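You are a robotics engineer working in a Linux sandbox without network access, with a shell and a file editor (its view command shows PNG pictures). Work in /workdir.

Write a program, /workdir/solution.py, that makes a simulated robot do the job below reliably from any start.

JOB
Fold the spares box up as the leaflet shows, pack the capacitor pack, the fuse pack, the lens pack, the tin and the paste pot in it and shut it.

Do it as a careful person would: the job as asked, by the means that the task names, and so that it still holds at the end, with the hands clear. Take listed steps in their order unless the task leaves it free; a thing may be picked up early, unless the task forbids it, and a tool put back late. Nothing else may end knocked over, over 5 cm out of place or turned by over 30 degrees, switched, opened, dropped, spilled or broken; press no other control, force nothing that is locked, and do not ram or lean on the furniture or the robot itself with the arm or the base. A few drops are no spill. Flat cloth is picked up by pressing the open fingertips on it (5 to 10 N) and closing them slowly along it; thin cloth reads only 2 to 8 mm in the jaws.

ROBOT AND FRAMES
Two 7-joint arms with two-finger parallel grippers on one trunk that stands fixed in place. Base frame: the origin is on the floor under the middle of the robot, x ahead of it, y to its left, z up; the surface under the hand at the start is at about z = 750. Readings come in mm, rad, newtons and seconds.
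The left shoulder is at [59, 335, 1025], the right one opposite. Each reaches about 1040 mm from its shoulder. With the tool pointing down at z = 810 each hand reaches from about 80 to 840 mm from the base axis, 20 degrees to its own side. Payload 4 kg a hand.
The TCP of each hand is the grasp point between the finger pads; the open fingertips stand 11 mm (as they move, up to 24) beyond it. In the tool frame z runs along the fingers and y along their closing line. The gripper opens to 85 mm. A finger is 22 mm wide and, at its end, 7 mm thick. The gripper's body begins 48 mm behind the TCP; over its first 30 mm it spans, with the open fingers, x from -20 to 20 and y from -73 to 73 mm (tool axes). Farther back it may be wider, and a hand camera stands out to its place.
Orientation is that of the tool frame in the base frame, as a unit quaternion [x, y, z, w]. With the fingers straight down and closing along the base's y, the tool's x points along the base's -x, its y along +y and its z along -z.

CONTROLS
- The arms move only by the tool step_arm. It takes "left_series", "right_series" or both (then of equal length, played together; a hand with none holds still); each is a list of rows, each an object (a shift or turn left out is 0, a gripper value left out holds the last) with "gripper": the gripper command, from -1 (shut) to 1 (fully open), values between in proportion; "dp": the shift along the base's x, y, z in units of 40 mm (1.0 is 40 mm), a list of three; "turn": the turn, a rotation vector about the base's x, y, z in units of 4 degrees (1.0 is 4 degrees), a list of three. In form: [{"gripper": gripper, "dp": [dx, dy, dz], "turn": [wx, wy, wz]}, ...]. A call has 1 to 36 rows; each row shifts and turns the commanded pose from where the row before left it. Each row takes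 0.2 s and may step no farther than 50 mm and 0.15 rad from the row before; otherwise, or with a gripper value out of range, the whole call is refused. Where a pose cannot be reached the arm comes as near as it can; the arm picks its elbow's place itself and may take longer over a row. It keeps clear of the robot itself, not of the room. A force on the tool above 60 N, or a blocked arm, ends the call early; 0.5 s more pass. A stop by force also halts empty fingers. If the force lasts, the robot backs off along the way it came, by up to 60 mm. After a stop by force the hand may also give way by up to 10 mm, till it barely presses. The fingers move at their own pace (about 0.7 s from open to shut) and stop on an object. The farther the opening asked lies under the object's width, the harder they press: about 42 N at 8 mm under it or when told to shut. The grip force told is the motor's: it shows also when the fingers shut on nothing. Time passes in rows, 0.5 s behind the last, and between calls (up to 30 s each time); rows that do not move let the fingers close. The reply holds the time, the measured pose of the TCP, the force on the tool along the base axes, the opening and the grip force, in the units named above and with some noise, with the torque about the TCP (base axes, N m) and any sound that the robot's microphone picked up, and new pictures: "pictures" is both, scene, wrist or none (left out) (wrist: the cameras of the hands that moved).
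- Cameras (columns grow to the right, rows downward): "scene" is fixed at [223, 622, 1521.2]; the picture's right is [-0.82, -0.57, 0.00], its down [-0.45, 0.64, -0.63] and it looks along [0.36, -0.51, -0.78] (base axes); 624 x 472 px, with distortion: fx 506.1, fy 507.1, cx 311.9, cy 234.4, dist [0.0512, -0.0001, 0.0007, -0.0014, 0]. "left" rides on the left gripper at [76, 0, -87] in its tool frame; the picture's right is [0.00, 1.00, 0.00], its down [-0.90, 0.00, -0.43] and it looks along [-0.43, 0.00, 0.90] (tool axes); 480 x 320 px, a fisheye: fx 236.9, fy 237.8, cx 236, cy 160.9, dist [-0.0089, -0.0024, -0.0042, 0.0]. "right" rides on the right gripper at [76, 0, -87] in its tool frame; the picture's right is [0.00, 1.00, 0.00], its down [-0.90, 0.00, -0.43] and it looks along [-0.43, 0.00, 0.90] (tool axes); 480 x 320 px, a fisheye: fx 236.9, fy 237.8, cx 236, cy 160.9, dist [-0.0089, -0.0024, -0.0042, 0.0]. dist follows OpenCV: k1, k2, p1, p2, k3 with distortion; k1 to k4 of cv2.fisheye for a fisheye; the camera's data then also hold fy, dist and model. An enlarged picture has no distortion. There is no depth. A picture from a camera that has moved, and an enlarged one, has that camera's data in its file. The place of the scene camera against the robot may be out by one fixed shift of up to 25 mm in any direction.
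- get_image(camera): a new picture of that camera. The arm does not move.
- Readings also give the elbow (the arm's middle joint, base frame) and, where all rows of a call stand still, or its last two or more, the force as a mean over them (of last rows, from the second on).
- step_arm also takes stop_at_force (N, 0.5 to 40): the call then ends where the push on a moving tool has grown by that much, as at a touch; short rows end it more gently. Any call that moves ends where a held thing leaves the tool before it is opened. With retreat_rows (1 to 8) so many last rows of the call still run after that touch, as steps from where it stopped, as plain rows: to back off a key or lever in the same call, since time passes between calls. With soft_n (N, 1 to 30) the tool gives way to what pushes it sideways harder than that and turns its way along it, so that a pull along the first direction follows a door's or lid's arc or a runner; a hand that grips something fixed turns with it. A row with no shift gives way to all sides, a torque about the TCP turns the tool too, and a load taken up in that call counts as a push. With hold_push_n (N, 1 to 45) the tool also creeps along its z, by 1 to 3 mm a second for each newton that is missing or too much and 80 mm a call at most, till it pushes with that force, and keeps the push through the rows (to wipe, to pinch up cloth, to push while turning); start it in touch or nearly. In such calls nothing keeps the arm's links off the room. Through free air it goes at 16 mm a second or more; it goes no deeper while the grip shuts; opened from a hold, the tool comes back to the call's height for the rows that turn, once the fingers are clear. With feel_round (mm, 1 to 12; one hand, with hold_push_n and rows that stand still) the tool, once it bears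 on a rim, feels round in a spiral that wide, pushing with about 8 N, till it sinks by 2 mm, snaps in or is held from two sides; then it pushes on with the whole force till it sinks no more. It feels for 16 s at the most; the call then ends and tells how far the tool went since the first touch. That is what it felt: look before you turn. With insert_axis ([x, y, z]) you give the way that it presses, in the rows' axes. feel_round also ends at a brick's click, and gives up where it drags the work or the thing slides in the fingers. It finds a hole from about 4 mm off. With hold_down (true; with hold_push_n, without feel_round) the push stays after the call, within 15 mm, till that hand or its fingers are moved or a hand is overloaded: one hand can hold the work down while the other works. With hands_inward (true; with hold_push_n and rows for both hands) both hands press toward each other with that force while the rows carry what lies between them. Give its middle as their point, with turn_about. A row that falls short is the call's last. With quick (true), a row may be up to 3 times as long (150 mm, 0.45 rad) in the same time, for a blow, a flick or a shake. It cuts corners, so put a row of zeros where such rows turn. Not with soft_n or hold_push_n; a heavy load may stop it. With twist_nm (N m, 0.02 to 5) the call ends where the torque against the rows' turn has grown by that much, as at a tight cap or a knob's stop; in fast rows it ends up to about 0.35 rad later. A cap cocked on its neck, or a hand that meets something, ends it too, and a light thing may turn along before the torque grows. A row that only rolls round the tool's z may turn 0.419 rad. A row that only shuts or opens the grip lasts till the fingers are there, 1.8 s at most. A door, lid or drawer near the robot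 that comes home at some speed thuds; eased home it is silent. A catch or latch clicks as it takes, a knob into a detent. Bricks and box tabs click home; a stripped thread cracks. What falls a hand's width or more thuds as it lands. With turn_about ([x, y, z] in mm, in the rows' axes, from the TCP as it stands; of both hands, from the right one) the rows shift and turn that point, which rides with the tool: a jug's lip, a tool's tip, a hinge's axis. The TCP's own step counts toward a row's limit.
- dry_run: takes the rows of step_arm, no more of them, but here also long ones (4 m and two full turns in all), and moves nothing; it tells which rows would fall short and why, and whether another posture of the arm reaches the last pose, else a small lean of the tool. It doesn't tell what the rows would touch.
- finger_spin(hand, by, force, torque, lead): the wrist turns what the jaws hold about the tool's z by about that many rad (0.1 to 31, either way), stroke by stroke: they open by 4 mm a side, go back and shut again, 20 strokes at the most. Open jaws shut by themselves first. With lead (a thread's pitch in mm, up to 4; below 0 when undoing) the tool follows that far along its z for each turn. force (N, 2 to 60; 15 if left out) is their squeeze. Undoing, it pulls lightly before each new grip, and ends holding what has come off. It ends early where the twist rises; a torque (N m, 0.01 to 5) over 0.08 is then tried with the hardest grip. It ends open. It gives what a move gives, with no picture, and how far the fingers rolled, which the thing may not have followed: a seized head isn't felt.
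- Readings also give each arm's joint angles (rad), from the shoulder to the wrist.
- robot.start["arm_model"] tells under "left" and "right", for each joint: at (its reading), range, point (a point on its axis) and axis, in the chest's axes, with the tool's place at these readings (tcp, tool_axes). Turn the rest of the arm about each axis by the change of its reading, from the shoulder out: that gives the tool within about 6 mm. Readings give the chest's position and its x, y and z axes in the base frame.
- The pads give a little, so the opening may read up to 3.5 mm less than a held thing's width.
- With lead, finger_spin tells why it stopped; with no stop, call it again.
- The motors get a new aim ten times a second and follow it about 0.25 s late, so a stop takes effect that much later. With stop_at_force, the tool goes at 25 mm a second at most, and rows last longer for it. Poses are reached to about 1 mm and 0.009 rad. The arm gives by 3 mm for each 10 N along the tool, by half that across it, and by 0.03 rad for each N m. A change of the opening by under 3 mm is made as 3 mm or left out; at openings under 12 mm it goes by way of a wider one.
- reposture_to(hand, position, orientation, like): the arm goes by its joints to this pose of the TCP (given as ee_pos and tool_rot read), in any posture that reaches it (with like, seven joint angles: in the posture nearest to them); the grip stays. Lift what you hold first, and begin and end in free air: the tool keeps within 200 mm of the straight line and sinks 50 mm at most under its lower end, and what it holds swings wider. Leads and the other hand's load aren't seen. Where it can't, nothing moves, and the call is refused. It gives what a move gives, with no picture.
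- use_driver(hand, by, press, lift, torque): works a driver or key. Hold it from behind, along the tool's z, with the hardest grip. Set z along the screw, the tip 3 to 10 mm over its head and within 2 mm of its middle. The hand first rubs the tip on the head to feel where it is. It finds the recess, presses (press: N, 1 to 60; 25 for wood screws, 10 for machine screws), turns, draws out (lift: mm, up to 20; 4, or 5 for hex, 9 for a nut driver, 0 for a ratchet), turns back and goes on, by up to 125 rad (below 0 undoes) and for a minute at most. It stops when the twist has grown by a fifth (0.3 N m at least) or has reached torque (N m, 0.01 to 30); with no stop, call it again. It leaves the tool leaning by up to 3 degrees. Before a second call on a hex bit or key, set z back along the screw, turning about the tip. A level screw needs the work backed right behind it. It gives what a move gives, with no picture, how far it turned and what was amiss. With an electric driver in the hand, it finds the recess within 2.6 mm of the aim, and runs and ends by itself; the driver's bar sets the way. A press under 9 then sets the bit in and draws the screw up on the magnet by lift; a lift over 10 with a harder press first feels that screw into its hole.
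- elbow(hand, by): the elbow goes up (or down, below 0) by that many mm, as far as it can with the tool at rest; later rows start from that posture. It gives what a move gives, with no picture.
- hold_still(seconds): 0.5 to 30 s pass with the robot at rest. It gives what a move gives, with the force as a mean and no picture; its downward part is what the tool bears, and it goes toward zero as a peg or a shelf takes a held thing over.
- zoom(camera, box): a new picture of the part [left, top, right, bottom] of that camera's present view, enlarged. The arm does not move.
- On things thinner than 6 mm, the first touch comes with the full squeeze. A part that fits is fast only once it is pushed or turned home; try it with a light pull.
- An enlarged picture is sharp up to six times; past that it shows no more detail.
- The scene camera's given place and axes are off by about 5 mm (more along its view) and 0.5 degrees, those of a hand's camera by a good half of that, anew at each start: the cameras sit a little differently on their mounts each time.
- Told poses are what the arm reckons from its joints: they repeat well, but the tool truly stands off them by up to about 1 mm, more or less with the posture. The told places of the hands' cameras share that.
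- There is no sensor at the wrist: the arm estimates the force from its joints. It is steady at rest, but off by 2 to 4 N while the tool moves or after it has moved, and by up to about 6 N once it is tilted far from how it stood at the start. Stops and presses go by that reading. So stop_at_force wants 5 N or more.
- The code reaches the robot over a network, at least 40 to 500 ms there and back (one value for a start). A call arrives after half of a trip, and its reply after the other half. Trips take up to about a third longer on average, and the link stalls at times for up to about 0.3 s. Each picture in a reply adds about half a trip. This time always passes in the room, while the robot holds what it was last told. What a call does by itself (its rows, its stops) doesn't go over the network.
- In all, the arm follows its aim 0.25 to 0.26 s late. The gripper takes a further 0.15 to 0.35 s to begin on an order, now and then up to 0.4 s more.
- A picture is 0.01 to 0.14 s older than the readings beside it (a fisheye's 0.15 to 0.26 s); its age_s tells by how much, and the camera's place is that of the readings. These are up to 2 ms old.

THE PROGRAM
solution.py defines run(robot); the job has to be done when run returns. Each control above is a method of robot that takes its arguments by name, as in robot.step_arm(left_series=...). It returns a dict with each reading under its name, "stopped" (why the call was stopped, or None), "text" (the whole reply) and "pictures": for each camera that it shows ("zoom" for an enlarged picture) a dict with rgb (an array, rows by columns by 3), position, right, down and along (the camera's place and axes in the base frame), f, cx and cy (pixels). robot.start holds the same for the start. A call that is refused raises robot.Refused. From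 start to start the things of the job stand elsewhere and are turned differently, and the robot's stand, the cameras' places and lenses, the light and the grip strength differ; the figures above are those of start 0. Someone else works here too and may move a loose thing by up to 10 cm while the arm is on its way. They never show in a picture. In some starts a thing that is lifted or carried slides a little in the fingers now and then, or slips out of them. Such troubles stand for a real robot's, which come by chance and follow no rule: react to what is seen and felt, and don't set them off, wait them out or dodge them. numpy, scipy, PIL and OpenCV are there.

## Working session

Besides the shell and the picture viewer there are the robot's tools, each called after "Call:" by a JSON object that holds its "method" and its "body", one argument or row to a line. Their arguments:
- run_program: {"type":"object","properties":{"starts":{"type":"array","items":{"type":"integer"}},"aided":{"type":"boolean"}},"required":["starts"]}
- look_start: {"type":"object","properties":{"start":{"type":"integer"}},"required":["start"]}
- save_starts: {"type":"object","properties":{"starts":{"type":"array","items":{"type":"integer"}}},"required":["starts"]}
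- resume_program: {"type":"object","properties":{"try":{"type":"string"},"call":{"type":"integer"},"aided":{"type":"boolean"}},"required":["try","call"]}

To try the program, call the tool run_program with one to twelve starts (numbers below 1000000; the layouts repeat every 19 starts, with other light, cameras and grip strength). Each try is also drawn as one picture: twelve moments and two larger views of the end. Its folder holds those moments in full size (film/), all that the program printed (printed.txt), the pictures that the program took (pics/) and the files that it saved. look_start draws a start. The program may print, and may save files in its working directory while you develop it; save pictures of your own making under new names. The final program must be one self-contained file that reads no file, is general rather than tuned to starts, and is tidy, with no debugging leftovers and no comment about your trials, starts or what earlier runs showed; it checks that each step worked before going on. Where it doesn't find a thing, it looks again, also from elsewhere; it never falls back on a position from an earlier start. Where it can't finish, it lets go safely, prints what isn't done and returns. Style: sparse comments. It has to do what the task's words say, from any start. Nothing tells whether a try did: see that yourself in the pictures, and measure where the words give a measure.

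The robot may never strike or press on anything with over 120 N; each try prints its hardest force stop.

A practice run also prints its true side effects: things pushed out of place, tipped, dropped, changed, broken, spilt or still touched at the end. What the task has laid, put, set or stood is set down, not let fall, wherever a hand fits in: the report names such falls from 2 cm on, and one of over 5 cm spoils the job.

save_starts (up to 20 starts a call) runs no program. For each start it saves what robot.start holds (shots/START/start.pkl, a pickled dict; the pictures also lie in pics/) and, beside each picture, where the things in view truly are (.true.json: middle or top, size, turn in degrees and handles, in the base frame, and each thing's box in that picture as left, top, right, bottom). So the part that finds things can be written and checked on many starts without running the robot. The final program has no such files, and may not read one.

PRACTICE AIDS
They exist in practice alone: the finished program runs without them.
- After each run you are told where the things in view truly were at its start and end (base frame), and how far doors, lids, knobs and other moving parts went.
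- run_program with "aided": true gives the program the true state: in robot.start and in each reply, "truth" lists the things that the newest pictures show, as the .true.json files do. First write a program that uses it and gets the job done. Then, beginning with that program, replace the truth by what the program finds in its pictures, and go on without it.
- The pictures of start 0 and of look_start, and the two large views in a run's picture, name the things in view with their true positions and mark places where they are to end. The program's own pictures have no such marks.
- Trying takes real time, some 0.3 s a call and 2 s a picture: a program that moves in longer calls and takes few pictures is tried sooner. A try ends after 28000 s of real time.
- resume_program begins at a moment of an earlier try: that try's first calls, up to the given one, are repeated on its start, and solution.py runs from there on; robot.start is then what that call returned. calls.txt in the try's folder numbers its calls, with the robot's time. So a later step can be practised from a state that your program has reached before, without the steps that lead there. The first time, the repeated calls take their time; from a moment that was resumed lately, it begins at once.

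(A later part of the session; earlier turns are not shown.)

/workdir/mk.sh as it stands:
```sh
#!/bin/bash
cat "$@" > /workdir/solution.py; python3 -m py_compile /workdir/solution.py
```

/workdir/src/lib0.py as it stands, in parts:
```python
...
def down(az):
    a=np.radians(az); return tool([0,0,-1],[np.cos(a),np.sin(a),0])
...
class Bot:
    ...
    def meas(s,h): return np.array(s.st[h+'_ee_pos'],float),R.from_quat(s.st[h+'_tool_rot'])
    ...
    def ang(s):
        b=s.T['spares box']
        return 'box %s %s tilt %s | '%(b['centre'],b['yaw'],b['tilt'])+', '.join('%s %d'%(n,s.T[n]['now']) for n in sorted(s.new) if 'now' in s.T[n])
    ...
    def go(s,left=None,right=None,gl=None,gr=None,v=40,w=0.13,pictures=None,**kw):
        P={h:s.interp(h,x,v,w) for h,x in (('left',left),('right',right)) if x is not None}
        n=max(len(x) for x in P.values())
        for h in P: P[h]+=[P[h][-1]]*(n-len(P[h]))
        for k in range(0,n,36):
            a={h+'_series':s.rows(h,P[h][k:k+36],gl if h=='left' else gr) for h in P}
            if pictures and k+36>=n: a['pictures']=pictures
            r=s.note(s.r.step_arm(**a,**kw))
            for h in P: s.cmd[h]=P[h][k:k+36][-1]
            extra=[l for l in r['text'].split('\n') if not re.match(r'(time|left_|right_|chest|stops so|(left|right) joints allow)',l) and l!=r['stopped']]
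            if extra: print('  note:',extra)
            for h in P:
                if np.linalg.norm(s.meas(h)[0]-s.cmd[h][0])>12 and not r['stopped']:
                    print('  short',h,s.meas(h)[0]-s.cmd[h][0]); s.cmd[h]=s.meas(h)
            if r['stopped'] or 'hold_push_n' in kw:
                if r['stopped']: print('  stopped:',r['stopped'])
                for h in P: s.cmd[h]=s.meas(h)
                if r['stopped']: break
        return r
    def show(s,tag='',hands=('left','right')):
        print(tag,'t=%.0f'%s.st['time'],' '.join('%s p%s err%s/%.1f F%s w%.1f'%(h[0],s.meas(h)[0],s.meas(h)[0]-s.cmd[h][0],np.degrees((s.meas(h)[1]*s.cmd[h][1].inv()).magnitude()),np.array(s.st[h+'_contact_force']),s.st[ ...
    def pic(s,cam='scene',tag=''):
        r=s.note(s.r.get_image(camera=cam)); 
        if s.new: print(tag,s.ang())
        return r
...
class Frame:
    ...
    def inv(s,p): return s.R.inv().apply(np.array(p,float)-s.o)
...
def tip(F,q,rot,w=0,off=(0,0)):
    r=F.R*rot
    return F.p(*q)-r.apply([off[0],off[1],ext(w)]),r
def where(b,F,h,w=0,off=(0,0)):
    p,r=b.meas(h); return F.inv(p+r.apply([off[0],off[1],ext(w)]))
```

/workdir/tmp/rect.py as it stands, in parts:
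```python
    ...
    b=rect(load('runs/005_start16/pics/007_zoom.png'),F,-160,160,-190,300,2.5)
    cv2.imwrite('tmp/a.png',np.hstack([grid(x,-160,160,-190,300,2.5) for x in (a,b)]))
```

```bash
cd /workdir; cat > tmp/sheet.py <<'E'
import sys,glob,cv2,numpy as np,os
# sheet.py run [pattern] [cols] [first] [last]
d=sorted(glob.glob('runs/*'))[-1] if sys.argv[1]=='-' else glob.glob('runs/%03d_*'%int(sys.argv[1]))[0]
pat=sys.argv[2] if len(sys.argv)>2 else '*'
cols=int(sys.argv[3]) if len(sys.argv)>3 else 3
fs=[f for f in sorted(glob.glob(d+'/pics/*.png')) if any(p=='*' or p in os.path.basename(f) for p in pat.split(',')) and not os.path.basename(f).startswith('000')]
if len(sys.argv)>4: fs=fs[int(sys.argv[4]):int(sys.argv[5]) if len(sys.argv)>5 else None]
W=int(os.environ.get('W',480)); H=W*3//4
ims=[]
for f in fs:
    im=cv2.imread(f); s=min(W/im.shape[1],H/im.shape[0]); im=cv2.resize(im,None,fx=s,fy=s,interpolation=cv2.INTER_AREA if s<1 else cv2.INTER_CUBIC)
    o=np.zeros((H,W,3),np.uint8); o[:im.shape[0],:im.shape[1]]=im[:H,:W]
    cv2.putText(o,os.path.basename(f)[:-4],(3,14),0,0.5,(0,255,255),1); ims.append(o)
while len(ims)%cols: ims.append(ims[0]*0)
cv2.imwrite('tmp/a.png',np.vstack([np.hstack(ims[i:i+cols]) for i in range(0,len(ims),cols)]))
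print(d,len(fs))
E
cat > exp/e3.py <<'E'
def run(robot):
    b=Bot(robot); F=Frame(497,25,-90)
    RL=down(180)
    b.go(left=[tip(F,(-150,0,0.8),RL)],v=3); b.show('near'); print(where(b,F,'left',off=(-11,0)))
E
cat > exp/e3.py <<'E'
def run(robot):
    b=Bot(robot); F=Frame(497,25,-90)
    RL=down(180); o=(-11,0)
    def rep(tag):
        b.show(tag); print('    ',where(b,F,'left',off=o),b.ang() if b.new else '')
    b.go(left=[tip(F,(-150,0,0.8),RL,off=o)],v=3); rep('near')
    for x in (-147,-146,-145,-144):
        b.go(left=[tip(F,(x,0,0.8),RL,off=o)]*3,v=3); rep('in')
    for a in (5,10,20,30,45,60):
        t=np.radians(a); r=42.5
        b.go(left=[tip(F,(-101.5-r*np.cos(t),0,0.8+r*np.sin(t)),RL,off=o)],v=2,pictures='wrist'); rep('arc%d'%a)
    b.go(left=[tip(F,(-160,0,40),RL,off=o)],v=5,pictures='both'); rep('back')
E
./mk.sh src/lib0.py exp/e3.py; tail -4 runs/006_start16/calls.txt
```

```text
12 25.2 s step_arm
13 26.4 s step_arm
14 26.6 s get_image
15 26.8 s get_image
```

Call:
{"method": "resume_program", "body": {
  "try": "006_start16",
  "call": 15,
  "aided": true
}}

```text
start 16: the program ran to its end; ended at 45 s after 12 calls; force stops 0; side effects: spares is still touched; picture: runs/007_start16/film.png
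truly, at the start (base frame, mm): spares box middle [497.0, 25.0, 752.0], turned -90.0 degrees; capacitor pack middle [548.0, -224.0, 767.0], turned 77.0 degrees; spares box inside top [499.0, 25.0, 753.0], turned -90.0 degrees; fuse pack middle [711.0, -282.0, 764.0], turned 84.0 degrees; lens pack middle [637.0, -207.0, 765.0], turned 75.0 degrees; tin middle [626.0, -273.0, 764.0], turned 86.0 degrees; paste pot middle [722.0, -214.0, 766.0], turned 86.0 degrees; black parts tray middle [632.0, -238.0, 755.0], turned 80.0 degrees; spares box front wall middle [403.0, 25.0, 752.0], turned to -0.0 degrees (shut 90.0, open 0.0); spares box wall top middle [377.0, 25.0, 752.0], turned to -0.0 degrees (shut 90.0, open 0.0); spares box left side middle [497.0, 149.0, 752.0], turned to 0.0 degrees (shut 90.0, open 0.0); spares box left front ear middle [401.0, 149.0, 752.0], turned to -0.0 degrees (shut 90.0, open 0.0); spares box right side middle [497.0, -99.0, 752.0], turned to 0.0 degrees (shut 90.0, open 0.0); spares box inner wall middle [352.0, 25.0, 752.0], turned to -0.0 degrees (shut 90.0, open 0.0); spares box right back ear middle [590.0, -99.0, 752.0], turned to 0.0 degrees (shut 90.0, open 0.0); spares box back wall middle [591.0, 25.0, 752.0], turned to -0.0 degrees (shut 90.0, open 0.0)
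truly, at the end (base frame, mm): spares box middle [497.0, 25.0, 752.0], turned -90.0 degrees; spares box inside top [499.0, 25.0, 753.0], turned -90.0 degrees; fuse pack middle [711.0, -282.0, 764.0], turned 84.0 degrees; lens pack middle [637.0, -207.0, 765.0], turned 75.0 degrees; tin middle [626.0, -273.0, 764.0], turned 86.0 degrees; paste pot middle [722.0, -214.0, 766.0], turned 86.0 degrees; spares box right side middle [497.0, -99.0, 752.0], turned to 0.0 degrees (shut 90.0, open 0.0); spares box left side middle [497.0, 150.0, 752.0], turned to 1.3 degrees (shut 90.0, open 0.0); spares box back wall middle [591.0, 25.0, 752.0], turned to 0.0 degrees (shut 90.0, open 0.0); spares box front wall middle [403.0, 26.0, 752.0], turned to 0.0 degrees (shut 90.0, open 0.0); spares box right back ear middle [591.0, -99.0, 752.0], turned to 0.0 degrees (shut 90.0, open 0.0); spares box right front ear middle [400.0, -98.0, 752.0], turned to 0.0 degrees (shut 90.0, open 0.0); spares box left back ear middle [591.0, 149.0, 752.0], turned to 0.0 degrees (shut 90.0, open 0.0); spares box left front ear middle [401.0, 150.0, 752.0], turned to -0.0 degrees (shut 90.0, open 0.0); spares box wall top middle [377.0, 26.0, 752.0], turned to -0.0 degrees (shut 90.0, open 0.0); spares box inner wall middle [352.0, 26.0, 752.0], turned to -0.0 degrees (shut 90.0, open 0.0)
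truly, parts that move: spares box front wall turns from 90 (shut) to 0 (open) degrees: -0 at the start, -0 to -0 on the way, 0 at the end; spares box wall top turns from 90 (shut) to 0 (open) degrees: -0 at the start, -0 to -0 on the way, -0 at the end; spares box left side turns from 90 (shut) to 0 (open) degrees: 0 at the start, 0 to 1.3 on the way, 1.3 at the end; spares box left front ear turns from 90 (shut) to 0 (open) degrees: -0 at the start, -0 to -0 on the way, -0 at the end; spares box right side turns from 90 (shut) to 0 (open) degrees: 0 at the start, 0 to 0 on the way, 0 at the end; spares box inner wall turns from 90 (shut) to 0 (open) degrees: -0 at the start, -0 to -0 on the way, -0 at the end; spares box right back ear turns from 90 (shut) to 0 (open) degrees: 0 at the start, 0 to 0 on the way, 0 at the end; spares box back wall turns from 90 (shut) to 0 (open) degrees: -0 at the start, -0 to -0 on the way, 0 at the end
ront ear 0, right side 0, wall top 0
arc5 t=34 l p[496.6 180.  778.7] err[-0.4  0.2 -0. ]/0.1 F[ 0.3 -1.1 -1. ] w0.0 r p[496.8 -32.9 779.3] err[0.1 0.  0.1]/0.1 F[-4.  -3.1 10.4] w0.0
     [-144.    -0.4    4.4] box [497.0, 25.0, 752.0] -90.0 tilt 0 | back wall 0, front wall 0, left back ear 0, left front ear 0, left side 1, right back ear 0, right front ear 0, right side 0, wall top 0
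arc10 t=35 l p[497.2 179.5 782.3] err[ 0.2  0.1 -0.1]/0.2 F[-0.7 -1.8 -1.8] w0.0 r p[496.8 -32.8 779.3] err[0.1 0.1 0.1]/0.1 F[-4.  -3.1 10.4] w0.0
     [-143.5    0.3    8.1] box [497.0, 25.0, 752.0] -90.0 tilt 0 | back wall 0, front wall 0, left back ear 0, left front ear 0, left side 1, right back ear 0, right front ear 0, right side 0, wall top 0
arc20 t=37 l p[496.9 177.2 789.4] err[-0.1 -0.2 -0.2]/0.1 F[-0.6 -0.7 -1.6] w0.0 r p[496.8 -32.8 779.3] err[0.1 0.1 0.1]/0.1 F[-4.1 -3.2 10.8] w0.0
     [-141.2   -0.1   15.1] box [497.0, 25.0, 752.0] -90.0 tilt 0 | back wall 0, front wall 0, left back ear 0, left front ear 0, left side 1, right back ear 0, right front ear 0, right side 0, wall top 0
arc30 t=38 l p[496.5 174.5 796.5] err[-0.5  0.2  0.2]/0.1 F[-0.3 -2.2 -1.5] w0.0 r p[496.8 -32.8 779.3] err[0.1 0.1 0.1]/0.1 F[-4.2 -3.2 10.7] w0.0
     [-138.5   -0.5   22.2] box [497.0, 25.0, 752.0] -90.0 tilt 0 | back wall 0, front wall 0, left back ear 0, left front ear 0, left side 1, right back ear 0, right front ear 0, right side 0, wall top 0
arc45 t=40 l p[497.  167.7 805.5] err[0.  0.1 0.4]/0.2 F[-2.  -1.4 -1.3] w0.0 r p[496.8 -32.8 779.3] err[0.1 0.1 0.1]/0.1 F[-4.  -3.1 10.5] w0.0
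     [-131.7    0.1   31.3] box [497.0, 25.0, 752.0] -90.0 tilt 0 | back wall 0, front wall 0, left back ear 0, left front ear 0, left side 1, right back ear 0, right front ear 0, right side 0, wall top 0
arc60 t=42 l p[496.9 158.4 812.4] err[-0.1 -0.3  0.6]/0.2 F[-0.4 -1.  -1.1] w0.0 r p[496.8 -32.8 779.3] err[0.1 0.1 0.1]/0.1 F[-3.9 -3.1 10.6] w0.0
     [-122.4   -0.    38.2] box [497.0, 25.0, 752.0] -90.0 tilt 0 | back wall 0, front wall 0, left back ear 0, left front ear 0, left side 1, right back ear 0, right front ear 0, right side 0, wall top 0
back t=45 l p[497.  196.  814.3] err[0.  0.  0.1]/0.2 F[-1.  -2.  -1.2] w0.0 r p[496.8 -32.7 779.3] err[0.1 0.2 0.1]/0.1 F[-4.  -3.1 10.5] w0.0
     [-160.     0.1   40.1] box [497.0, 25.0, 752.0] -90.0 tilt 0 | back wall 0, front wall 0, left back ear 0, left front ear 0, left side 1, right back ear 0, right front ear 0, right side 0, wall top 0
```

```bash
cd /workdir; cut -c1-150 runs/007_start16/printed.txt | head -14; python3 tmp/sheet.py 7 '*' 4
```

```text
near t=28 l p[496.  185.7 774.6] err[-1.  -0.3 -0.4]/0.1 F[-1.8 -1.5 -1.5] w0.0 r p[496.7 -32.9 779.3] err[0.  0.  0.1]/0.0 F[-5.2 -5.  12.3] w0.0
     [-149.7   -1.     0.3] box [497.0, 25.0, 752.0] -90.0 tilt 0 | back wall 0, front wall 0, left back ear 0, left front ear 0, left side 0, right b
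in t=29 l p[496.5 183.1 775. ] err[-0.5  0.1 -0. ]/0.1 F[-0.2 -0.9 -1.2] w0.0 r p[496.7 -32.9 779.3] err[0.  0.  0.1]/0.1 F[-4.2 -3.4 10.6] w0.0
     [-147.1   -0.5    0.7] box [497.0, 25.0, 752.0] -90.0 tilt 0 | back wall 0, front wall 0, left back ear 0, left front ear 0, left side 0, right b
in t=31 l p[496.8 182.5 775.2] err[-0.2  0.5  0.2]/0.1 F[ 0.5  0.4 -0.8] w0.0 r p[496.7 -32.9 779.3] err[0.  0.  0.1]/0.1 F[-4.1 -3.2 10.6] w0.0
     [-146.5   -0.2    0.9] box [497.0, 25.0, 752.0] -90.0 tilt 0 | back wall 0, front wall 0, left back ear 0, left front ear 0, left side 0, right b
in t=32 l p[496.6 182.4 775.3] err[-0.4  1.4  0.3]/0.2 F[ 1.2  2.  -1.2] w0.0 r p[496.8 -32.9 779.3] err[0.1 0.  0.1]/0.1 F[-4.1 -3.4 10.6] w0.0
     [-146.5   -0.3    1. ] box [497.0, 25.0, 752.0] -90.0 tilt 0 | back wall 0, front wall 0, left back ear 0, left front ear 0, left side 0, right b
in t=33 l p[496.6 182.4 775.3] err[-0.4  2.4  0.3]/0.4 F[ 0.5  3.3 -0.6] w0.0 r p[496.8 -32.9 779.3] err[0.1 0.  0.1]/0.1 F[-4.1 -3.3 10.6] w0.0
     [-146.5   -0.3    1. ] box [497.0, 25.0, 752.0] -90.0 tilt 0 | back wall 0, front wall 0, left back ear 0, left front ear 0, left side 0, right b
arc5 t=34 l p[496.6 180.  778.7] err[-0.4  0.2 -0. ]/0.1 F[ 0.3 -1.1 -1. ] w0.0 r p[496.8 -32.9 779.3] err[0.1 0.  0.1]/0.1 F[-4.  -3.1 10.4] w0.0
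     [-144.    -0.4    4.4] box [497.0, 25.0, 752.0] -90.0 tilt 0 | back wall 0, front wall 0, left back ear 0, left front ear 0, left side 1, right b
arc10 t=35 l p[497.2 179.5 782.3] err[ 0.2  0.1 -0.1]/0.2 F[-0.7 -1.8 -1.8] w0.0 r p[496.8 -32.8 779.3] err[0.1 0.1 0.1]/0.1 F[-4.  -3.1 10.4] w0.0
     [-143.5    0.3    8.1] box [497.0, 25.0, 752.0] -90.0 tilt 0 | back wall 0, front wall 0, left back ear 0, left front ear 0, left side 1, right b
runs/007_start16 9
```

View /workdir/tmp/a.png

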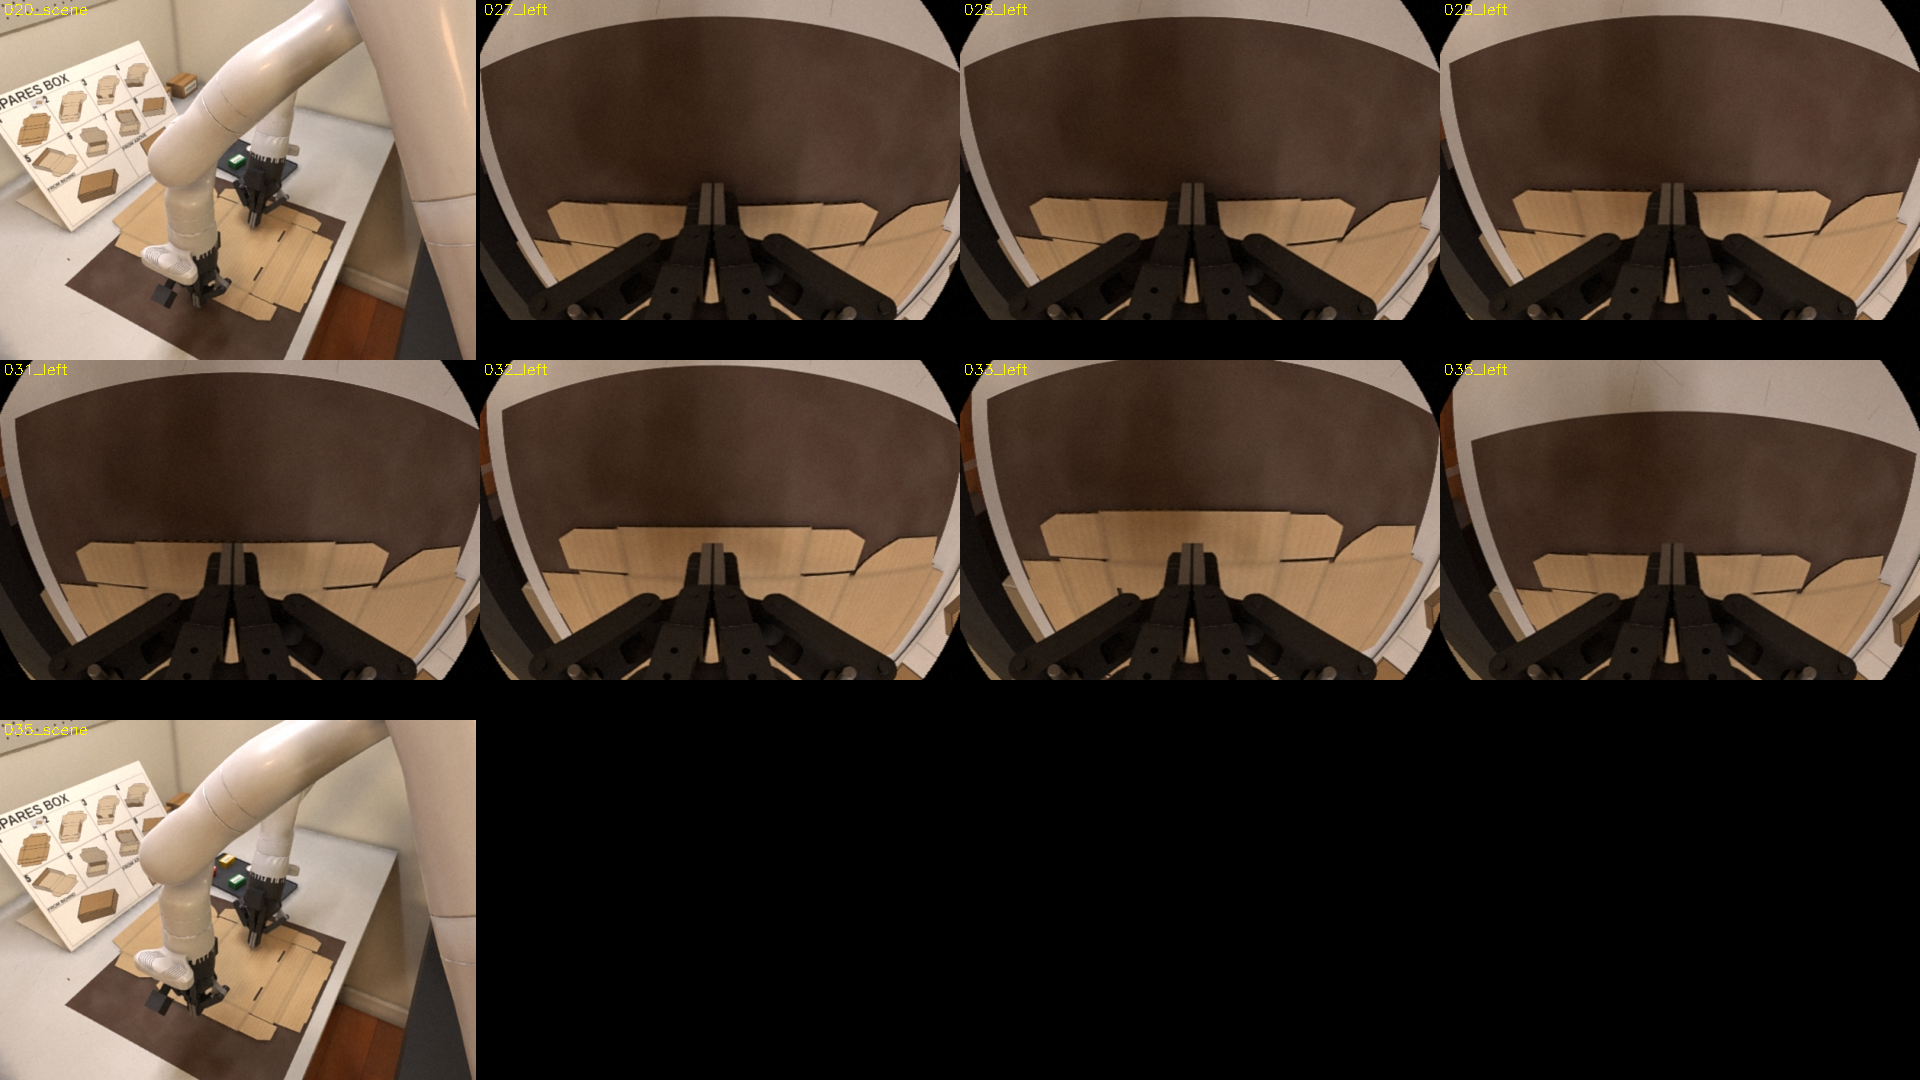

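```bash
cd /workdir; cat >> src/lib0.py <<'E'
def rep(b,F,tag,h='left',off=(0,0),w=0,parts=None):
    a=''
    if b.new:
        t=b.T['spares box']
        a='box %s %g tilt %g '%(t['centre'],t['yaw'],t['tilt'])+', '.join('%s %.1f'%(n,b.T[n]['now']) for n in sorted(b.new) if 'now' in b.T[n] and abs(b.T[n]['now'])>0.4)
    print('%s t=%.0f at%s F%s %s'%(tag,b.st['time'],where(b,F,h,w,off),F.R.inv().apply(b.st[h+'_contact_force']),a)); b.new=[]
E
cat > exp/e3.py <<'E'
def run(robot):
    b=Bot(robot); F=Frame(497,25,-90)
    RL=down(180); o=(-11,0)
    b.go(right=[b.cmd['right']]*3,hold_push_n=30,hold_down=True); b.show('hold')
    for depth in (6,):
        b.go(left=[tip(F,(-150,0,0.6),RL,off=o)],v=5); rep(b,F,'near',off=o)
        b.go(left=[tip(F,(-146.5+depth,0,0.6),RL,off=o)],v=2); rep(b,F,'in',off=o)
        for a in (1,2,3,4,6,8,12,20,30):
            t=np.radians(a); r=45
            b.go(left=[tip(F,(-101.5-r*np.cos(t)+depth,0,0.6+r*np.sin(t)),RL,off=o)],v=2,pictures='wrist'); rep(b,F,'arc%d'%a,off=o)
        b.go(left=[tip(F,(-160,0,20),RL,off=o)],v=5,pictures='wrist'); rep(b,F,'back',off=o)
E
./mk.sh src/lib0.py exp/e3.py
```

```text
(no output)
```

Call:
{"method": "resume_program", "body": {
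  "try": "006_start16",
  "call": 15,
  "aided": true
}}

```text
start 16: the program ran to its end; ended at 42 s after 13 calls; force stops 0; side effects: spares is still touched; picture: runs/008_start16/film.png
truly, at the start (base frame, mm): spares box middle [497.0, 25.0, 752.0], turned -90.0 degrees; capacitor pack middle [548.0, -224.0, 767.0], turned 77.0 degrees; spares box inside top [499.0, 25.0, 753.0], turned -90.0 degrees; fuse pack middle [711.0, -282.0, 764.0], turned 84.0 degrees; lens pack middle [637.0, -207.0, 765.0], turned 75.0 degrees; tin middle [626.0, -273.0, 764.0], turned 86.0 degrees; paste pot middle [722.0, -214.0, 766.0], turned 86.0 degrees; black parts tray middle [632.0, -238.0, 755.0], turned 80.0 degrees; spares box front wall middle [403.0, 25.0, 752.0], turned to -0.0 degrees (shut 90.0, open 0.0); spares box wall top middle [377.0, 25.0, 752.0], turned to -0.0 degrees (shut 90.0, open 0.0); spares box left side middle [497.0, 149.0, 752.0], turned to 0.0 degrees (shut 90.0, open 0.0); spares box left front ear middle [401.0, 149.0, 752.0], turned to -0.0 degrees (shut 90.0, open 0.0); spares box right side middle [497.0, -99.0, 752.0], turned to 0.0 degrees (shut 90.0, open 0.0); spares box inner wall middle [352.0, 25.0, 752.0], turned to -0.0 degrees (shut 90.0, open 0.0); spares box right back ear middle [590.0, -99.0, 752.0], turned to 0.0 degrees (shut 90.0, open 0.0); spares box back wall middle [591.0, 25.0, 752.0], turned to -0.0 degrees (shut 90.0, open 0.0)
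truly, at the end (base frame, mm): spares box middle [498.0, 26.0, 752.0], turned -90.0 degrees; spares box inside top [499.0, 26.0, 753.0], turned -90.0 degrees; fuse pack middle [711.0, -282.0, 764.0], turned 84.0 degrees; lens pack middle [637.0, -207.0, 765.0], turned 75.0 degrees; tin middle [626.0, -273.0, 764.0], turned 86.0 degrees; spares box left side middle [498.0, 150.0, 752.0], turned to 0.0 degrees (shut 90.0, open 0.0); spares box right side middle [497.0, -98.0, 752.0], turned to 0.1 degrees (shut 90.0, open 0.0); spares box back wall middle [592.0, 25.0, 752.0], turned to 0.1 degrees (shut 90.0, open 0.0); spares box front wall middle [403.0, 26.0, 752.0], turned to 0.0 degrees (shut 90.0, open 0.0); spares box left front ear middle [401.0, 150.0, 752.0], turned to -0.0 degrees (shut 90.0, open 0.0); spares box left back ear middle [592.0, 149.0, 752.0], turned to 0.0 degrees (shut 90.0, open 0.0); spares box right back ear middle [591.0, -98.0, 752.0], turned to 0.1 degrees (shut 90.0, open 0.0); spares box right front ear middle [401.0, -98.0, 752.0], turned to 0.0 degrees (shut 90.0, open 0.0); spares box wall top middle [378.0, 26.0, 752.0], turned to -0.0 degrees (shut 90.0, open 0.0); spares box inner wall middle [352.0, 26.0, 752.0], turned to -0.0 degrees (shut 90.0, open 0.0); spares box lid middle [681.0, 25.0, 752.0], turned to -0.0 degrees (shut 90.0, open 0.0)
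truly, parts that move: spares box front wall turns from 90 (shut) to 0 (open) degrees: -0 at the start, -0 to -0 on the way, 0 at the end; spares box wall top turns from 90 (shut) to 0 (open) degrees: -0 at the start, -0 to -0 on the way, -0 at the end; spares box left side turns from 90 (shut) to 0 (open) degrees: 0 at the start, 0 to 9.9 on the way, 0 at the end; spares box left front ear turns from 90 (shut) to 0 (open) degrees: -0 at the start, -0 to -0 on the way, -0 at the end; spares box right side turns from 90 (shut) to 0 (open) degrees: 0 at the start, 0 to 0.1 on the way, 0.1 at the end; spares box inner wall turns from 90 (shut) to 0 (open) degrees: -0 at the start, -0 to -0 on the way, -0 at the end; spares box right back ear turns from 90 (shut) to 0 (open) degrees: 0 at the start, 0 to 0.1 on the way, 0.1 at the end; spares box back wall turns from 90 (shut) to 0 (open) degrees: -0 at the start, -0 to 0.1 on the way, 0.1 at the end
hold t=28 l p[496.9 190.  776.5] err[-0.3  0.   0.2]/0.1 F[-1.3 -1.  -1.2] w0.0 r p[496.8 -32.7 779. ] err[0. 0. 0.]/0.0 F[-10.5 -11.5  28.7] w0.0
near t=29 at[-149.8   -0.6    0.3] F[ 0.7  1.  -0.9] box [497.0, 25.0, 752.0] -90 tilt 0 
in t=31 at[-146.8   -0.8    0.2] F[-7.9 -1.6  0.7] box [497.0, 25.0, 752.0] -90 tilt 0 
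arc1 t=32 at[-146.8   -0.7    0.2] F[-7.9 -1.7  0.7] box [497.0, 25.0, 752.0] -90 tilt 0 
arc2 t=32 at[-146.8   -0.7    0.4] F[-7.9 -1.  -1.1] box [497.0, 25.0, 752.0] -90 tilt 0 
arc3 t=33 at[-146.7   -0.6    1.5] F[-8.  -0.7 -1.5] box [497.0, 25.0, 752.0] -90 tilt 0 left side 1.6
arc4 t=34 at[-146.7   -0.5    2.7] F[-8.1 -0.5 -1.5] box [497.0, 25.0, 752.0] -90 tilt 0 left side 2.8
arc6 t=35 at[-146.4   -0.7    3.5] F[-7.7 -0.4 -2.1] box [497.0, 25.0, 752.0] -90 tilt 0 left side 4.1
arc8 t=36 at[-146.3   -0.5    5.4] F[-7.9 -1.2 -3.1] box [497.0, 25.0, 752.0] -90 tilt 0 left side 6.5
arc12 t=37 at[-145.9   -0.1    7.9] F[-8.  -0.7 -4.1] box [497.0, 25.0, 752.0] -90 tilt 0 left side 9.9
arc20 t=39 at[-137.6   -0.4   16.6] F[ 2.4 -1.  -1.4] box [498.0, 25.0, 752.0] -90 tilt 0 
arc30 t=40 at[-134.3   -0.4   23.6] F[ 1.2 -0.3 -1.4] box [498.0, 26.0, 752.0] -90 tilt 0 
back t=42 at[-160.9   -0.4   20.3] F[ 2.4 -1.6 -0.3] box [498.0, 26.0, 752.0] -90 tilt 0
```

```bash
cd /workdir; cat > exp/e3.py <<'E'
def run(robot):
    b=Bot(robot); F=Frame(497,25,-90)
    RL=down(180); o=(-11,0)
    b.go(right=[b.cmd['right']]*3,hold_push_n=35,hold_down=True); b.show('hold')
    for depth in (12,):
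        b.go(left=[tip(F,(-150,0,0.3),RL,off=o)],v=5); rep(b,F,'near',off=o)
        b.go(left=[tip(F,(-146.5+depth,0,0.3),RL,off=o)],v=2); rep(b,F,'in',off=o)
        for a in (4,8,12,16,20,25,30,40,50):
            t=np.radians(a); r=45
            b.go(left=[tip(F,(-101.5-r*np.cos(t)+depth,0,0.3+r*np.sin(t)),RL,off=o)],v=2,pictures='wrist'); rep(b,F,'arc%d'%a,off=o)
        b.go(left=[tip(F,(-160,0,20),RL,off=o)],v=5,pictures='wrist'); rep(b,F,'back',off=o)
E
./mk.sh src/lib0.py exp/e3.py
```

```text
(no output)
```

Call:
{"method": "resume_program", "body": {
  "try": "006_start16",
  "call": 15,
  "aided": true
}}

```text
start 16: the program ran to its end; ended at 46 s after 13 calls; force stops 0; side effects: spares is still touched; picture: runs/009_start16/film.png
truly, at the start (base frame, mm): spares box middle [497.0, 25.0, 752.0], turned -90.0 degrees; capacitor pack middle [548.0, -224.0, 767.0], turned 77.0 degrees; spares box inside top [499.0, 25.0, 753.0], turned -90.0 degrees; fuse pack middle [711.0, -282.0, 764.0], turned 84.0 degrees; lens pack middle [637.0, -207.0, 765.0], turned 75.0 degrees; tin middle [626.0, -273.0, 764.0], turned 86.0 degrees; paste pot middle [722.0, -214.0, 766.0], turned 86.0 degrees; black parts tray middle [632.0, -238.0, 755.0], turned 80.0 degrees; spares box front wall middle [403.0, 25.0, 752.0], turned to -0.0 degrees (shut 90.0, open 0.0); spares box wall top middle [377.0, 25.0, 752.0], turned to -0.0 degrees (shut 90.0, open 0.0); spares box left side middle [497.0, 149.0, 752.0], turned to 0.0 degrees (shut 90.0, open 0.0); spares box left front ear middle [401.0, 149.0, 752.0], turned to -0.0 degrees (shut 90.0, open 0.0); spares box right side middle [497.0, -99.0, 752.0], turned to 0.0 degrees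 (shut 90.0, open 0.0); spares box inner wall middle [352.0, 25.0, 752.0], turned to -0.0 degrees (shut 90.0, open 0.0); spares box right back ear middle [590.0, -99.0, 752.0], turned to 0.0 degrees (shut 90.0, open 0.0); spares box back wall middle [591.0, 25.0, 752.0], turned to -0.0 degrees (shut 90.0, open 0.0)
truly, at the end (base frame, mm): spares box middle [498.0, 25.0, 752.0], turned -90.0 degrees; spares box inside top [500.0, 25.0, 753.0], turned -90.0 degrees; fuse pack middle [711.0, -282.0, 764.0], turned 84.0 degrees; lens pack middle [637.0, -207.0, 765.0], turned 75.0 degrees; tin middle [626.0, -273.0, 764.0], turned 86.0 degrees; spares box left side middle [499.0, 147.0, 761.0], turned to 24.4 degrees (shut 90.0, open 0.0); spares box right side middle [497.0, -99.0, 752.0], turned to 0.1 degrees (shut 90.0, open 0.0); spares box left front ear middle [402.0, 147.0, 761.0], turned to -0.0 degrees (shut 90.0, open 0.0); spares box left back ear middle [592.0, 146.0, 761.0], turned to 0.0 degrees (shut 90.0, open 0.0); spares box back wall middle [592.0, 24.0, 752.0], turned to 0.1 degrees (shut 90.0, open 0.0); spares box front wall middle [404.0, 25.0, 752.0], turned to 0.0 degrees (shut 90.0, open 0.0); spares box right back ear middle [591.0, -99.0, 752.0], turned to 0.1 degrees (shut 90.0, open 0.0); spares box right front ear middle [401.0, -99.0, 752.0], turned to 0.0 degrees (shut 90.0, open 0.0); spares box wall top middle [378.0, 25.0, 752.0], turned to -0.0 degrees (shut 90.0, open 0.0); spares box inner wall middle [353.0, 26.0, 752.0], turned to -0.0 degrees (shut 90.0, open 0.0); spares box lid middle [681.0, 24.0, 752.0], turned to -0.0 degrees (shut 90.0, open 0.0)
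truly, parts that move: spares box front wall turns from 90 (shut) to 0 (open) degrees: -0 at the start, -0 to -0 on the way, 0 at the end; spares box wall top turns from 90 (shut) to 0 (open) degrees: -0 at the start, -0 to -0 on the way, -0 at the end; spares box left side turns from 90 (shut) to 0 (open) degrees: 0 at the start, 0 to 67.1 on the way, 24.4 at the end; spares box left front ear turns from 90 (shut) to 0 (open) degrees: -0 at the start, -0 to -0 on the way, -0 at the end; spares box right side turns from 90 (shut) to 0 (open) degrees: 0 at the start, 0 to 0.1 on the way, 0.1 at the end; spares box inner wall turns from 90 (shut) to 0 (open) degrees: -0 at the start, -0 to -0 on the way, -0 at the end; spares box right back ear turns from 90 (shut) to 0 (open) degrees: 0 at the start, 0 to 0.1 on the way, 0.1 at the end; spares box back wall turns from 90 (shut) to 0 (open) degrees: -0 at the start, -0 to 0.2 on the way, 0.1 at the end
hold t=28 l p[496.9 190.  776.5] err[-0.3  0.   0.2]/0.1 F[-1.3 -1.  -1.2] w0.0 r p[496.8 -32.6 778.9] err[0. 0. 0.]/0.0 F[-10.6 -13.4  32.3] w0.0
near t=29 at[-149.8   -0.3    0. ] F[ 0.4  1.2 -0.9] box [497.0, 25.0, 752.0] -90 tilt 0 
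in t=31 at[-146.6   -0.4    0. ] F[-15.4  -1.2   0.9] box [497.0, 25.0, 752.0] -90 tilt 0 
arc4 t=32 at[-146.7   -0.1    1.2] F[-16.1  -0.7  -1.9] box [497.0, 25.0, 752.0] -90 tilt 0 left side 1.2
  short left [-0.2 11.8 -2.1]
arc8 t=33 at[-146.5   -0.2    4.2] F[-15.3  -0.5  -3. ] box [497.0, 25.0, 752.0] -90 tilt 0 left side 5.4
arc12 t=36 at[-145.2    0.1   10.1] F[-30.6  -2.2   0.9] box [497.0, 25.0, 752.0] -90 tilt 0 left side 12.8
arc16 t=37 at[-144.1    0.5   13.6] F[-30.6  -2.4   2.7] box [498.0, 25.0, 752.0] -90 tilt 0 left side 17.4
arc20 t=38 at[-141.8    0.4   19.3] F[-30.2  -3.9   6.5] box [498.0, 25.0, 752.0] -90 tilt 0 left side 25.3
arc25 t=39 at[-138.5    0.7   25.3] F[-28.1  -6.3  11.7] box [498.0, 25.0, 752.0] -90 tilt 0 left side 34.3
arc30 t=40 at[-133.3    0.5   31.8] F[-25.6  -5.1  17.4] box [498.0, 25.0, 752.0] -90 tilt 0 left side 44.8
  short left [ 0.5 -4.3 12. ]
arc40 t=42 at[-119.2    0.6   41.5] F[-12.2  -7.5  20.9] box [498.0, 25.0, 752.0] -90 tilt 0 left side 67.1
arc50 t=43 at[-123.     0.7   39.4] F[-18.2  -7.9  30.3] box [498.0, 25.0, 752.0] -90 tilt 0 left side 61.4
  short left [-0.8 -8.5 -9.8]
back t=46 at[-151.4   -0.9   10.2] F[ 1.7  0.4 -2.1] box [498.0, 25.0, 752.0] -90 tilt 0 left side 24.4
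```

```bash
cd /workdir; python3 - <<'E'
s=open('src/lib0.py').read()
s=s.replace("if np.linalg.norm(s.meas(h)[0]-s.cmd[h][0])>12 and not r['stopped']:","if any('short' in l and h in l for l in extra) and not r['stopped']:")
open('src/lib0.py','w').write(s)
E
cat > exp/e4.py <<'E'
def run(robot):
    b=Bot(robot); F=Frame(498,25,-90)
    RL=down(180); o=(-11,0)
    def pt(a,r=32):
        t=np.radians(a); return (-101.5-r*np.cos(t)-1.5*np.sin(t),0,1.5+r*np.sin(t)-1.5*np.cos(t))
    def push(a):
        if a<=90:
            t=np.radians(a); return [tip(F,(-101.5-45*np.cos(t)-1.5*np.sin(t),0,8 if a<50 else 20),RL,off=o)]
        return push(90)+[tip(F,pt(k,38),RL,off=o) for k in range(100,a+1,10)]
    b.pic('left'); rep(b,F,'0',off=o)
    for a in (45,60,90,110,130,150):
        b.go(left=push(a),v=4,pictures='wrist'); rep(b,F,'push%d'%a,off=o)
        b.go(left=push(a)[::-1]+[tip(F,(-152,0,20),RL,off=o)],v=8,pictures='wrist'); rep(b,F,'  back',off=o)
        robot.hold_still(seconds=10); b.pic('left'); rep(b,F,'  wait',off=o)
    robot.hold_still(seconds=30); b.pic('left'); rep(b,F,'  wait',off=o)
    robot.hold_still(seconds=30); b.pic('left'); rep(b,F,'  wait',off=o)
E
./mk.sh src/lib0.py exp/e4.py; tail -1 runs/009_start16/calls.txt
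```

```text
28 45.7 s step_arm
```

Call:
{"method": "resume_program", "body": {
  "try": "009_start16",
  "call": 28,
  "aided": true
}}

```text
start 16: the program ran to its end; ended at 215 s after 29 calls; force stops 0; side effects: spares is still touched; picture: runs/010_start16/film.png
truly, at the start (base frame, mm): spares box middle [497.0, 25.0, 752.0], turned -90.0 degrees; capacitor pack middle [548.0, -224.0, 767.0], turned 77.0 degrees; spares box inside top [499.0, 25.0, 753.0], turned -90.0 degrees; fuse pack middle [711.0, -282.0, 764.0], turned 84.0 degrees; lens pack middle [637.0, -207.0, 765.0], turned 75.0 degrees; tin middle [626.0, -273.0, 764.0], turned 86.0 degrees; paste pot middle [722.0, -214.0, 766.0], turned 86.0 degrees; black parts tray middle [632.0, -238.0, 755.0], turned 80.0 degrees; spares box front wall middle [403.0, 25.0, 752.0], turned to -0.0 degrees (shut 90.0, open 0.0); spares box wall top middle [377.0, 25.0, 752.0], turned to -0.0 degrees (shut 90.0, open 0.0); spares box left side middle [497.0, 149.0, 752.0], turned to 0.0 degrees (shut 90.0, open 0.0); spares box left front ear middle [401.0, 149.0, 752.0], turned to -0.0 degrees (shut 90.0, open 0.0); spares box right side middle [497.0, -99.0, 752.0], turned to 0.0 degrees (shut 90.0, open 0.0); spares box inner wall middle [352.0, 25.0, 752.0], turned to -0.0 degrees (shut 90.0, open 0.0); spares box right back ear middle [590.0, -99.0, 752.0], turned to 0.0 degrees (shut 90.0, open 0.0); spares box back wall middle [591.0, 25.0, 752.0], turned to -0.0 degrees (shut 90.0, open 0.0)
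truly, at the end (base frame, mm): spares box middle [502.0, 30.0, 752.0], turned -90.0 degrees; spares box inside top [503.0, 30.0, 753.0], turned -90.0 degrees; fuse pack middle [711.0, -282.0, 764.0], turned 84.0 degrees; lens pack middle [637.0, -207.0, 765.0], turned 75.0 degrees; tin middle [626.0, -273.0, 764.0], turned 86.0 degrees; spares box left side middle [502.0, 137.0, 774.0], turned to 76.8 degrees (shut 90.0, open 0.0); spares box right side middle [500.0, -94.0, 752.0], turned to 0.2 degrees (shut 90.0, open 0.0); spares box left front ear middle [406.0, 141.0, 773.0], turned to -7.6 degrees (shut 90.0, open 0.0); spares box left back ear middle [596.0, 139.0, 773.0], turned to -7.5 degrees (shut 90.0, open 0.0); spares box back wall middle [596.0, 30.0, 752.0], turned to 0.1 degrees (shut 90.0, open 0.0); spares box front wall middle [407.0, 31.0, 752.0], turned to 0.0 degrees (shut 90.0, open 0.0); spares box right back ear middle [594.0, -94.0, 752.0], turned to 0.2 degrees (shut 90.0, open 0.0); spares box right front ear middle [404.0, -93.0, 752.0], turned to 0.0 degrees (shut 90.0, open 0.0); spares box wall top middle [381.0, 31.0, 752.0], turned to -0.0 degrees (shut 90.0, open 0.0); spares box inner wall middle [356.0, 32.0, 752.0], turned to -0.0 degrees (shut 90.0, open 0.0); spares box lid middle [685.0, 29.0, 752.0], turned to -0.1 degrees (shut 90.0, open 0.0)
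truly, parts that move: spares box front wall turns from 90 (shut) to 0 (open) degrees: -0 at the start, -0 to -0 on the way, 0 at the end; spares box wall top turns from 90 (shut) to 0 (open) degrees: -0 at the start, -0 to -0 on the way, -0 at the end; spares box left side turns from 90 (shut) to 0 (open) degrees: 0 at the start, 0 to 143.3 on the way, 76.8 at the end; spares box left front ear turns from 90 (shut) to 0 (open) degrees: -0 at the start, -17 to -0 on the way, -7.6 at the end; spares box right side turns from 90 (shut) to 0 (open) degrees: 0 at the start, 0 to 0.2 on the way, 0.2 at the end; spares box inner wall turns from 90 (shut) to 0 (open) degrees: -0 at the start, -0 to -0 on the way, -0 at the end; spares box right back ear turns from 90 (shut) to 0 (open) degrees: 0 at the start, 0 to 0.2 on the way, 0.2 at the end; spares box back wall turns from 90 (shut) to 0 (open) degrees: -0 at the start, -0 to 0.2 on the way, 0.1 at the end
0 tilt 0 left side 43.9
push110 t=97 at[-91.4  -0.3  36. ] F[-2.9 -1.1 -0.5] box [500.0, 27.0, 752.0] -90 tilt 0 left side 112.0
  back t=100 at[-152.1    0.4   19.5] F[ 2.1 -1.  -2.1] box [500.0, 28.0, 752.0] -90 tilt 0 left side 56.5
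 box [500.0, 28.0, 752.0] -90.0 tilt 0 | back wall 0, front wall 0, inner wall 0, left back ear 0, left front ear 0, left side 56, lid 0, right back ear 0, right front ear 0, right lid wing 0, right side 0, wall top 0
  wait t=100 at[-152.1    0.4   19.5] F[ 2.1 -1.  -2.1] box [500.0, 28.0, 752.0] -90 tilt 0 left side 56.5
push130 t=117 at[-79.5  -0.2  30.9] F[-1.2  0.1 -1. ] box [500.0, 28.0, 752.0] -90 tilt 0 left side 132.2
  back t=120 at[-151.7    0.3   19.6] F[ 2.1 -0.4 -0.6] box [500.0, 28.0, 752.0] -90 tilt 0 left side 67.5
 box [500.0, 29.0, 752.0] -90.0 tilt 0 | back wall 0, front wall 0, inner wall 0, left back ear 0, left front ear 0, left side 67, lid 0, right back ear 0, right front ear 0, right lid wing 0, right side 0, wall top 0
  wait t=120 at[-151.7    0.3   19.6] F[ 2.1 -0.4 -0.6] box [500.0, 29.0, 752.0] -90 tilt 0 left side 67.5
push150 t=138 at[-73.3   0.4  25.8] F[-7.4 -3.   9.9] box [500.0, 29.0, 752.0] -90 tilt 0 left back ear -17.0, left front ear -17.0, left side 143.3
  back t=142 at[-151.6   -0.1   20.1] F[ 1.4 -0.6 -0.6] box [501.0, 29.0, 752.0] -90 tilt 0 left back ear -7.6, left front ear -7.7, left side 76.9
 box [501.0, 29.0, 752.0] -90.0 tilt 0 | back wall 0, front wall 0, inner wall 0, left back ear -7, left front ear -7, left side 76, lid 0, right back ear 0, right front ear 0, right lid wing 0, right side 0, wall top 0
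  wait t=142 at[-151.6   -0.1   20.1] F[ 1.4 -0.6 -0.6] box [501.0, 29.0, 752.0] -90 tilt 0 left back ear -7.6, left front ear -7.7, left side 76.9
 box [501.0, 30.0, 752.0] -90.0 tilt 0 | back wall 0, front wall 0, inner wall 0, left back ear -7, left front ear -7, left side 76, lid 0, right back ear 0, right front ear 0, right lid wing 0, right side 0, wall top 0
  wait t=142 at[-151.6   -0.1   20.1] F[ 1.4 -0.6 -0.6] box [501.0, 30.0, 752.0] -90 tilt 0 left back ear -7.6, left front ear -7.6, left side 76.8
 box [502.0, 30.0, 752.0] -90.0 tilt 0 | back wall 0, front wall 0, inner wall 0, left back ear -7, left front ear -7, left side 76, lid 0, right back ear 0, right front ear 0, right lid wing 0, right side 0, wall top 0
  wait t=142 at[-151.6   -0.1   20.1] F[ 1.4 -0.6 -0.6] box [502.0, 30.0, 752.0] -90 tilt 0 left back ear -7.5, left front ear -7.6, left side 76.8
```

```bash
cd /workdir; grep -v '^ box' runs/010_start16/printed.txt | cut -c1-170; sed -i "s/        if s.new: print(tag,s.ang())/        pass/" src/lib0.py
```

```text
0 t=46 at[-151.5   -1.8   10.3] F[ 1.7  0.4 -2.1] box [498.0, 25.0, 752.0] -90 tilt 0 left side 24.4
push45 t=48 at[-142.3   -0.5    9.1] F[-9.2 -2.2  2.7] box [498.0, 25.0, 752.0] -90 tilt 0 left side 25.4
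  back t=50 at[-152.7    0.2   19.5] F[ 1.4  0.8 -2.2] box [498.0, 25.0, 752.0] -90 tilt 0 left side 29.4
  wait t=50 at[-152.7    0.2   19.5] F[ 1.4  0.8 -2.2] box [499.0, 26.0, 752.0] -90 tilt 0 left side 29.3
push60 t=63 at[-129.1    0.8   19.4] F[-2.3 -0.7  0.7] box [499.0, 26.0, 752.0] -90 tilt 0 left side 55.5
  back t=65 at[-153.     0.6   19.1] F[ 1.6 -0.  -1.1] box [499.0, 26.0, 752.0] -90 tilt 0 left side 32.6
  wait t=65 at[-153.     0.6   19.1] F[ 1.6 -0.  -1.1] box [499.0, 27.0, 752.0] -90 tilt 0 left side 32.6
push90 t=79 at[-105.2    0.9   19.4] F[-3.4  1.1  0.5] box [499.0, 27.0, 752.0] -90 tilt 0 left side 89.1
  back t=81 at[-152.4   -0.    19.4] F[ 1.6 -1.7 -1. ] box [499.0, 27.0, 752.0] -90 tilt 0 left side 43.9
  wait t=81 at[-152.4   -0.    19.4] F[ 1.6 -1.7 -1. ] box [500.0, 27.0, 752.0] -90 tilt 0 left side 43.9
push110 t=97 at[-91.4  -0.3  36. ] F[-2.9 -1.1 -0.5] box [500.0, 27.0, 752.0] -90 tilt 0 left side 112.0
  back t=100 at[-152.1    0.4   19.5] F[ 2.1 -1.  -2.1] box [500.0, 28.0, 752.0] -90 tilt 0 left side 56.5
  wait t=100 at[-152.1    0.4   19.5] F[ 2.1 -1.  -2.1] box [500.0, 28.0, 752.0] -90 tilt 0 left side 56.5
push130 t=117 at[-79.5  -0.2  30.9] F[-1.2  0.1 -1. ] box [500.0, 28.0, 752.0] -90 tilt 0 left side 132.2
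  back t=120 at[-151.7    0.3   19.6] F[ 2.1 -0.4 -0.6] box [500.0, 28.0, 752.0] -90 tilt 0 left side 67.5
  wait t=120 at[-151.7    0.3   19.6] F[ 2.1 -0.4 -0.6] box [500.0, 29.0, 752.0] -90 tilt 0 left side 67.5
push150 t=138 at[-73.3   0.4  25.8] F[-7.4 -3.   9.9] box [500.0, 29.0, 752.0] -90 tilt 0 left back ear -17.0, left front ear -17.0, left side 143.3
  back t=142 at[-151.6   -0.1   20.1] F[ 1.4 -0.6 -0.6] box [501.0, 29.0, 752.0] -90 tilt 0 left back ear -7.6, left front ear -7.7, left side 76.9
  wait t=142 at[-151.6   -0.1   20.1] F[ 1.4 -0.6 -0.6] box [501.0, 29.0, 752.0] -90 tilt 0 left back ear -7.6, left front ear -7.7, left side 76.9
  wait t=142 at[-151.6   -0.1   20.1] F[ 1.4 -0.6 -0.6] box [501.0, 30.0, 752.0] -90 tilt 0 left back ear -7.6, left front ear -7.6, left side 76.8
  wait t=142 at[-151.6   -0.1   20.1] F[ 1.4 -0.6 -0.6] box [502.0, 30.0, 752.0] -90 tilt 0 left back ear -7.5, left front ear -7.6, left side 76.8
```

```bash
cd /workdir; cat > exp/e4.py <<'E'
def run(robot):
    b=Bot(robot); F=Frame(498,25,-90)
    RL=down(180); o=(-11,0)
    b.go(right=[b.cmd['right']]*3,hold_push_n=12,hold_down=True)
    def pt(a,r=32):
        t=np.radians(a); return (-101.5-r*np.cos(t)-1.5*np.sin(t),0,1.5+r*np.sin(t)-1.5*np.cos(t))
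    def push(a):
        if a<=90:
            t=np.radians(a); return [tip(F,(-101.5-45*np.cos(t)-1.5*np.sin(t),0,8 if a<50 else 20),RL,off=o)]
        return push(90)+[tip(F,pt(k,38),RL,off=o) for k in range(100,a+1,10)]
    b.go(left=[tip(F,(-148,0,10),RL,off=o),tip(F,(-135,0,25),RL,off=o)],v=4)
    for a,wait in ((120,0),(120,0),(120,0),(120,5),(120,30),(120,30),(120,90)):
        b.go(left=push(a),v=8,pictures='wrist'); rep(b,F,'push%d'%a,off=o)
        while wait>0: robot.hold_still(seconds=min(wait,30)); wait-=30
        b.pic('left'); rep(b,F,'  wait',off=o)
        b.go(left=push(a)[::-1]+[tip(F,(-142,0,20),RL,off=o)],v=8,pictures='wrist'); rep(b,F,'  back',off=o)
    robot.hold_still(seconds=30); b.pic('left'); rep(b,F,'  wait',off=o)
E
./mk.sh src/lib0.py exp/e4.py
```

```text
(no output)
```

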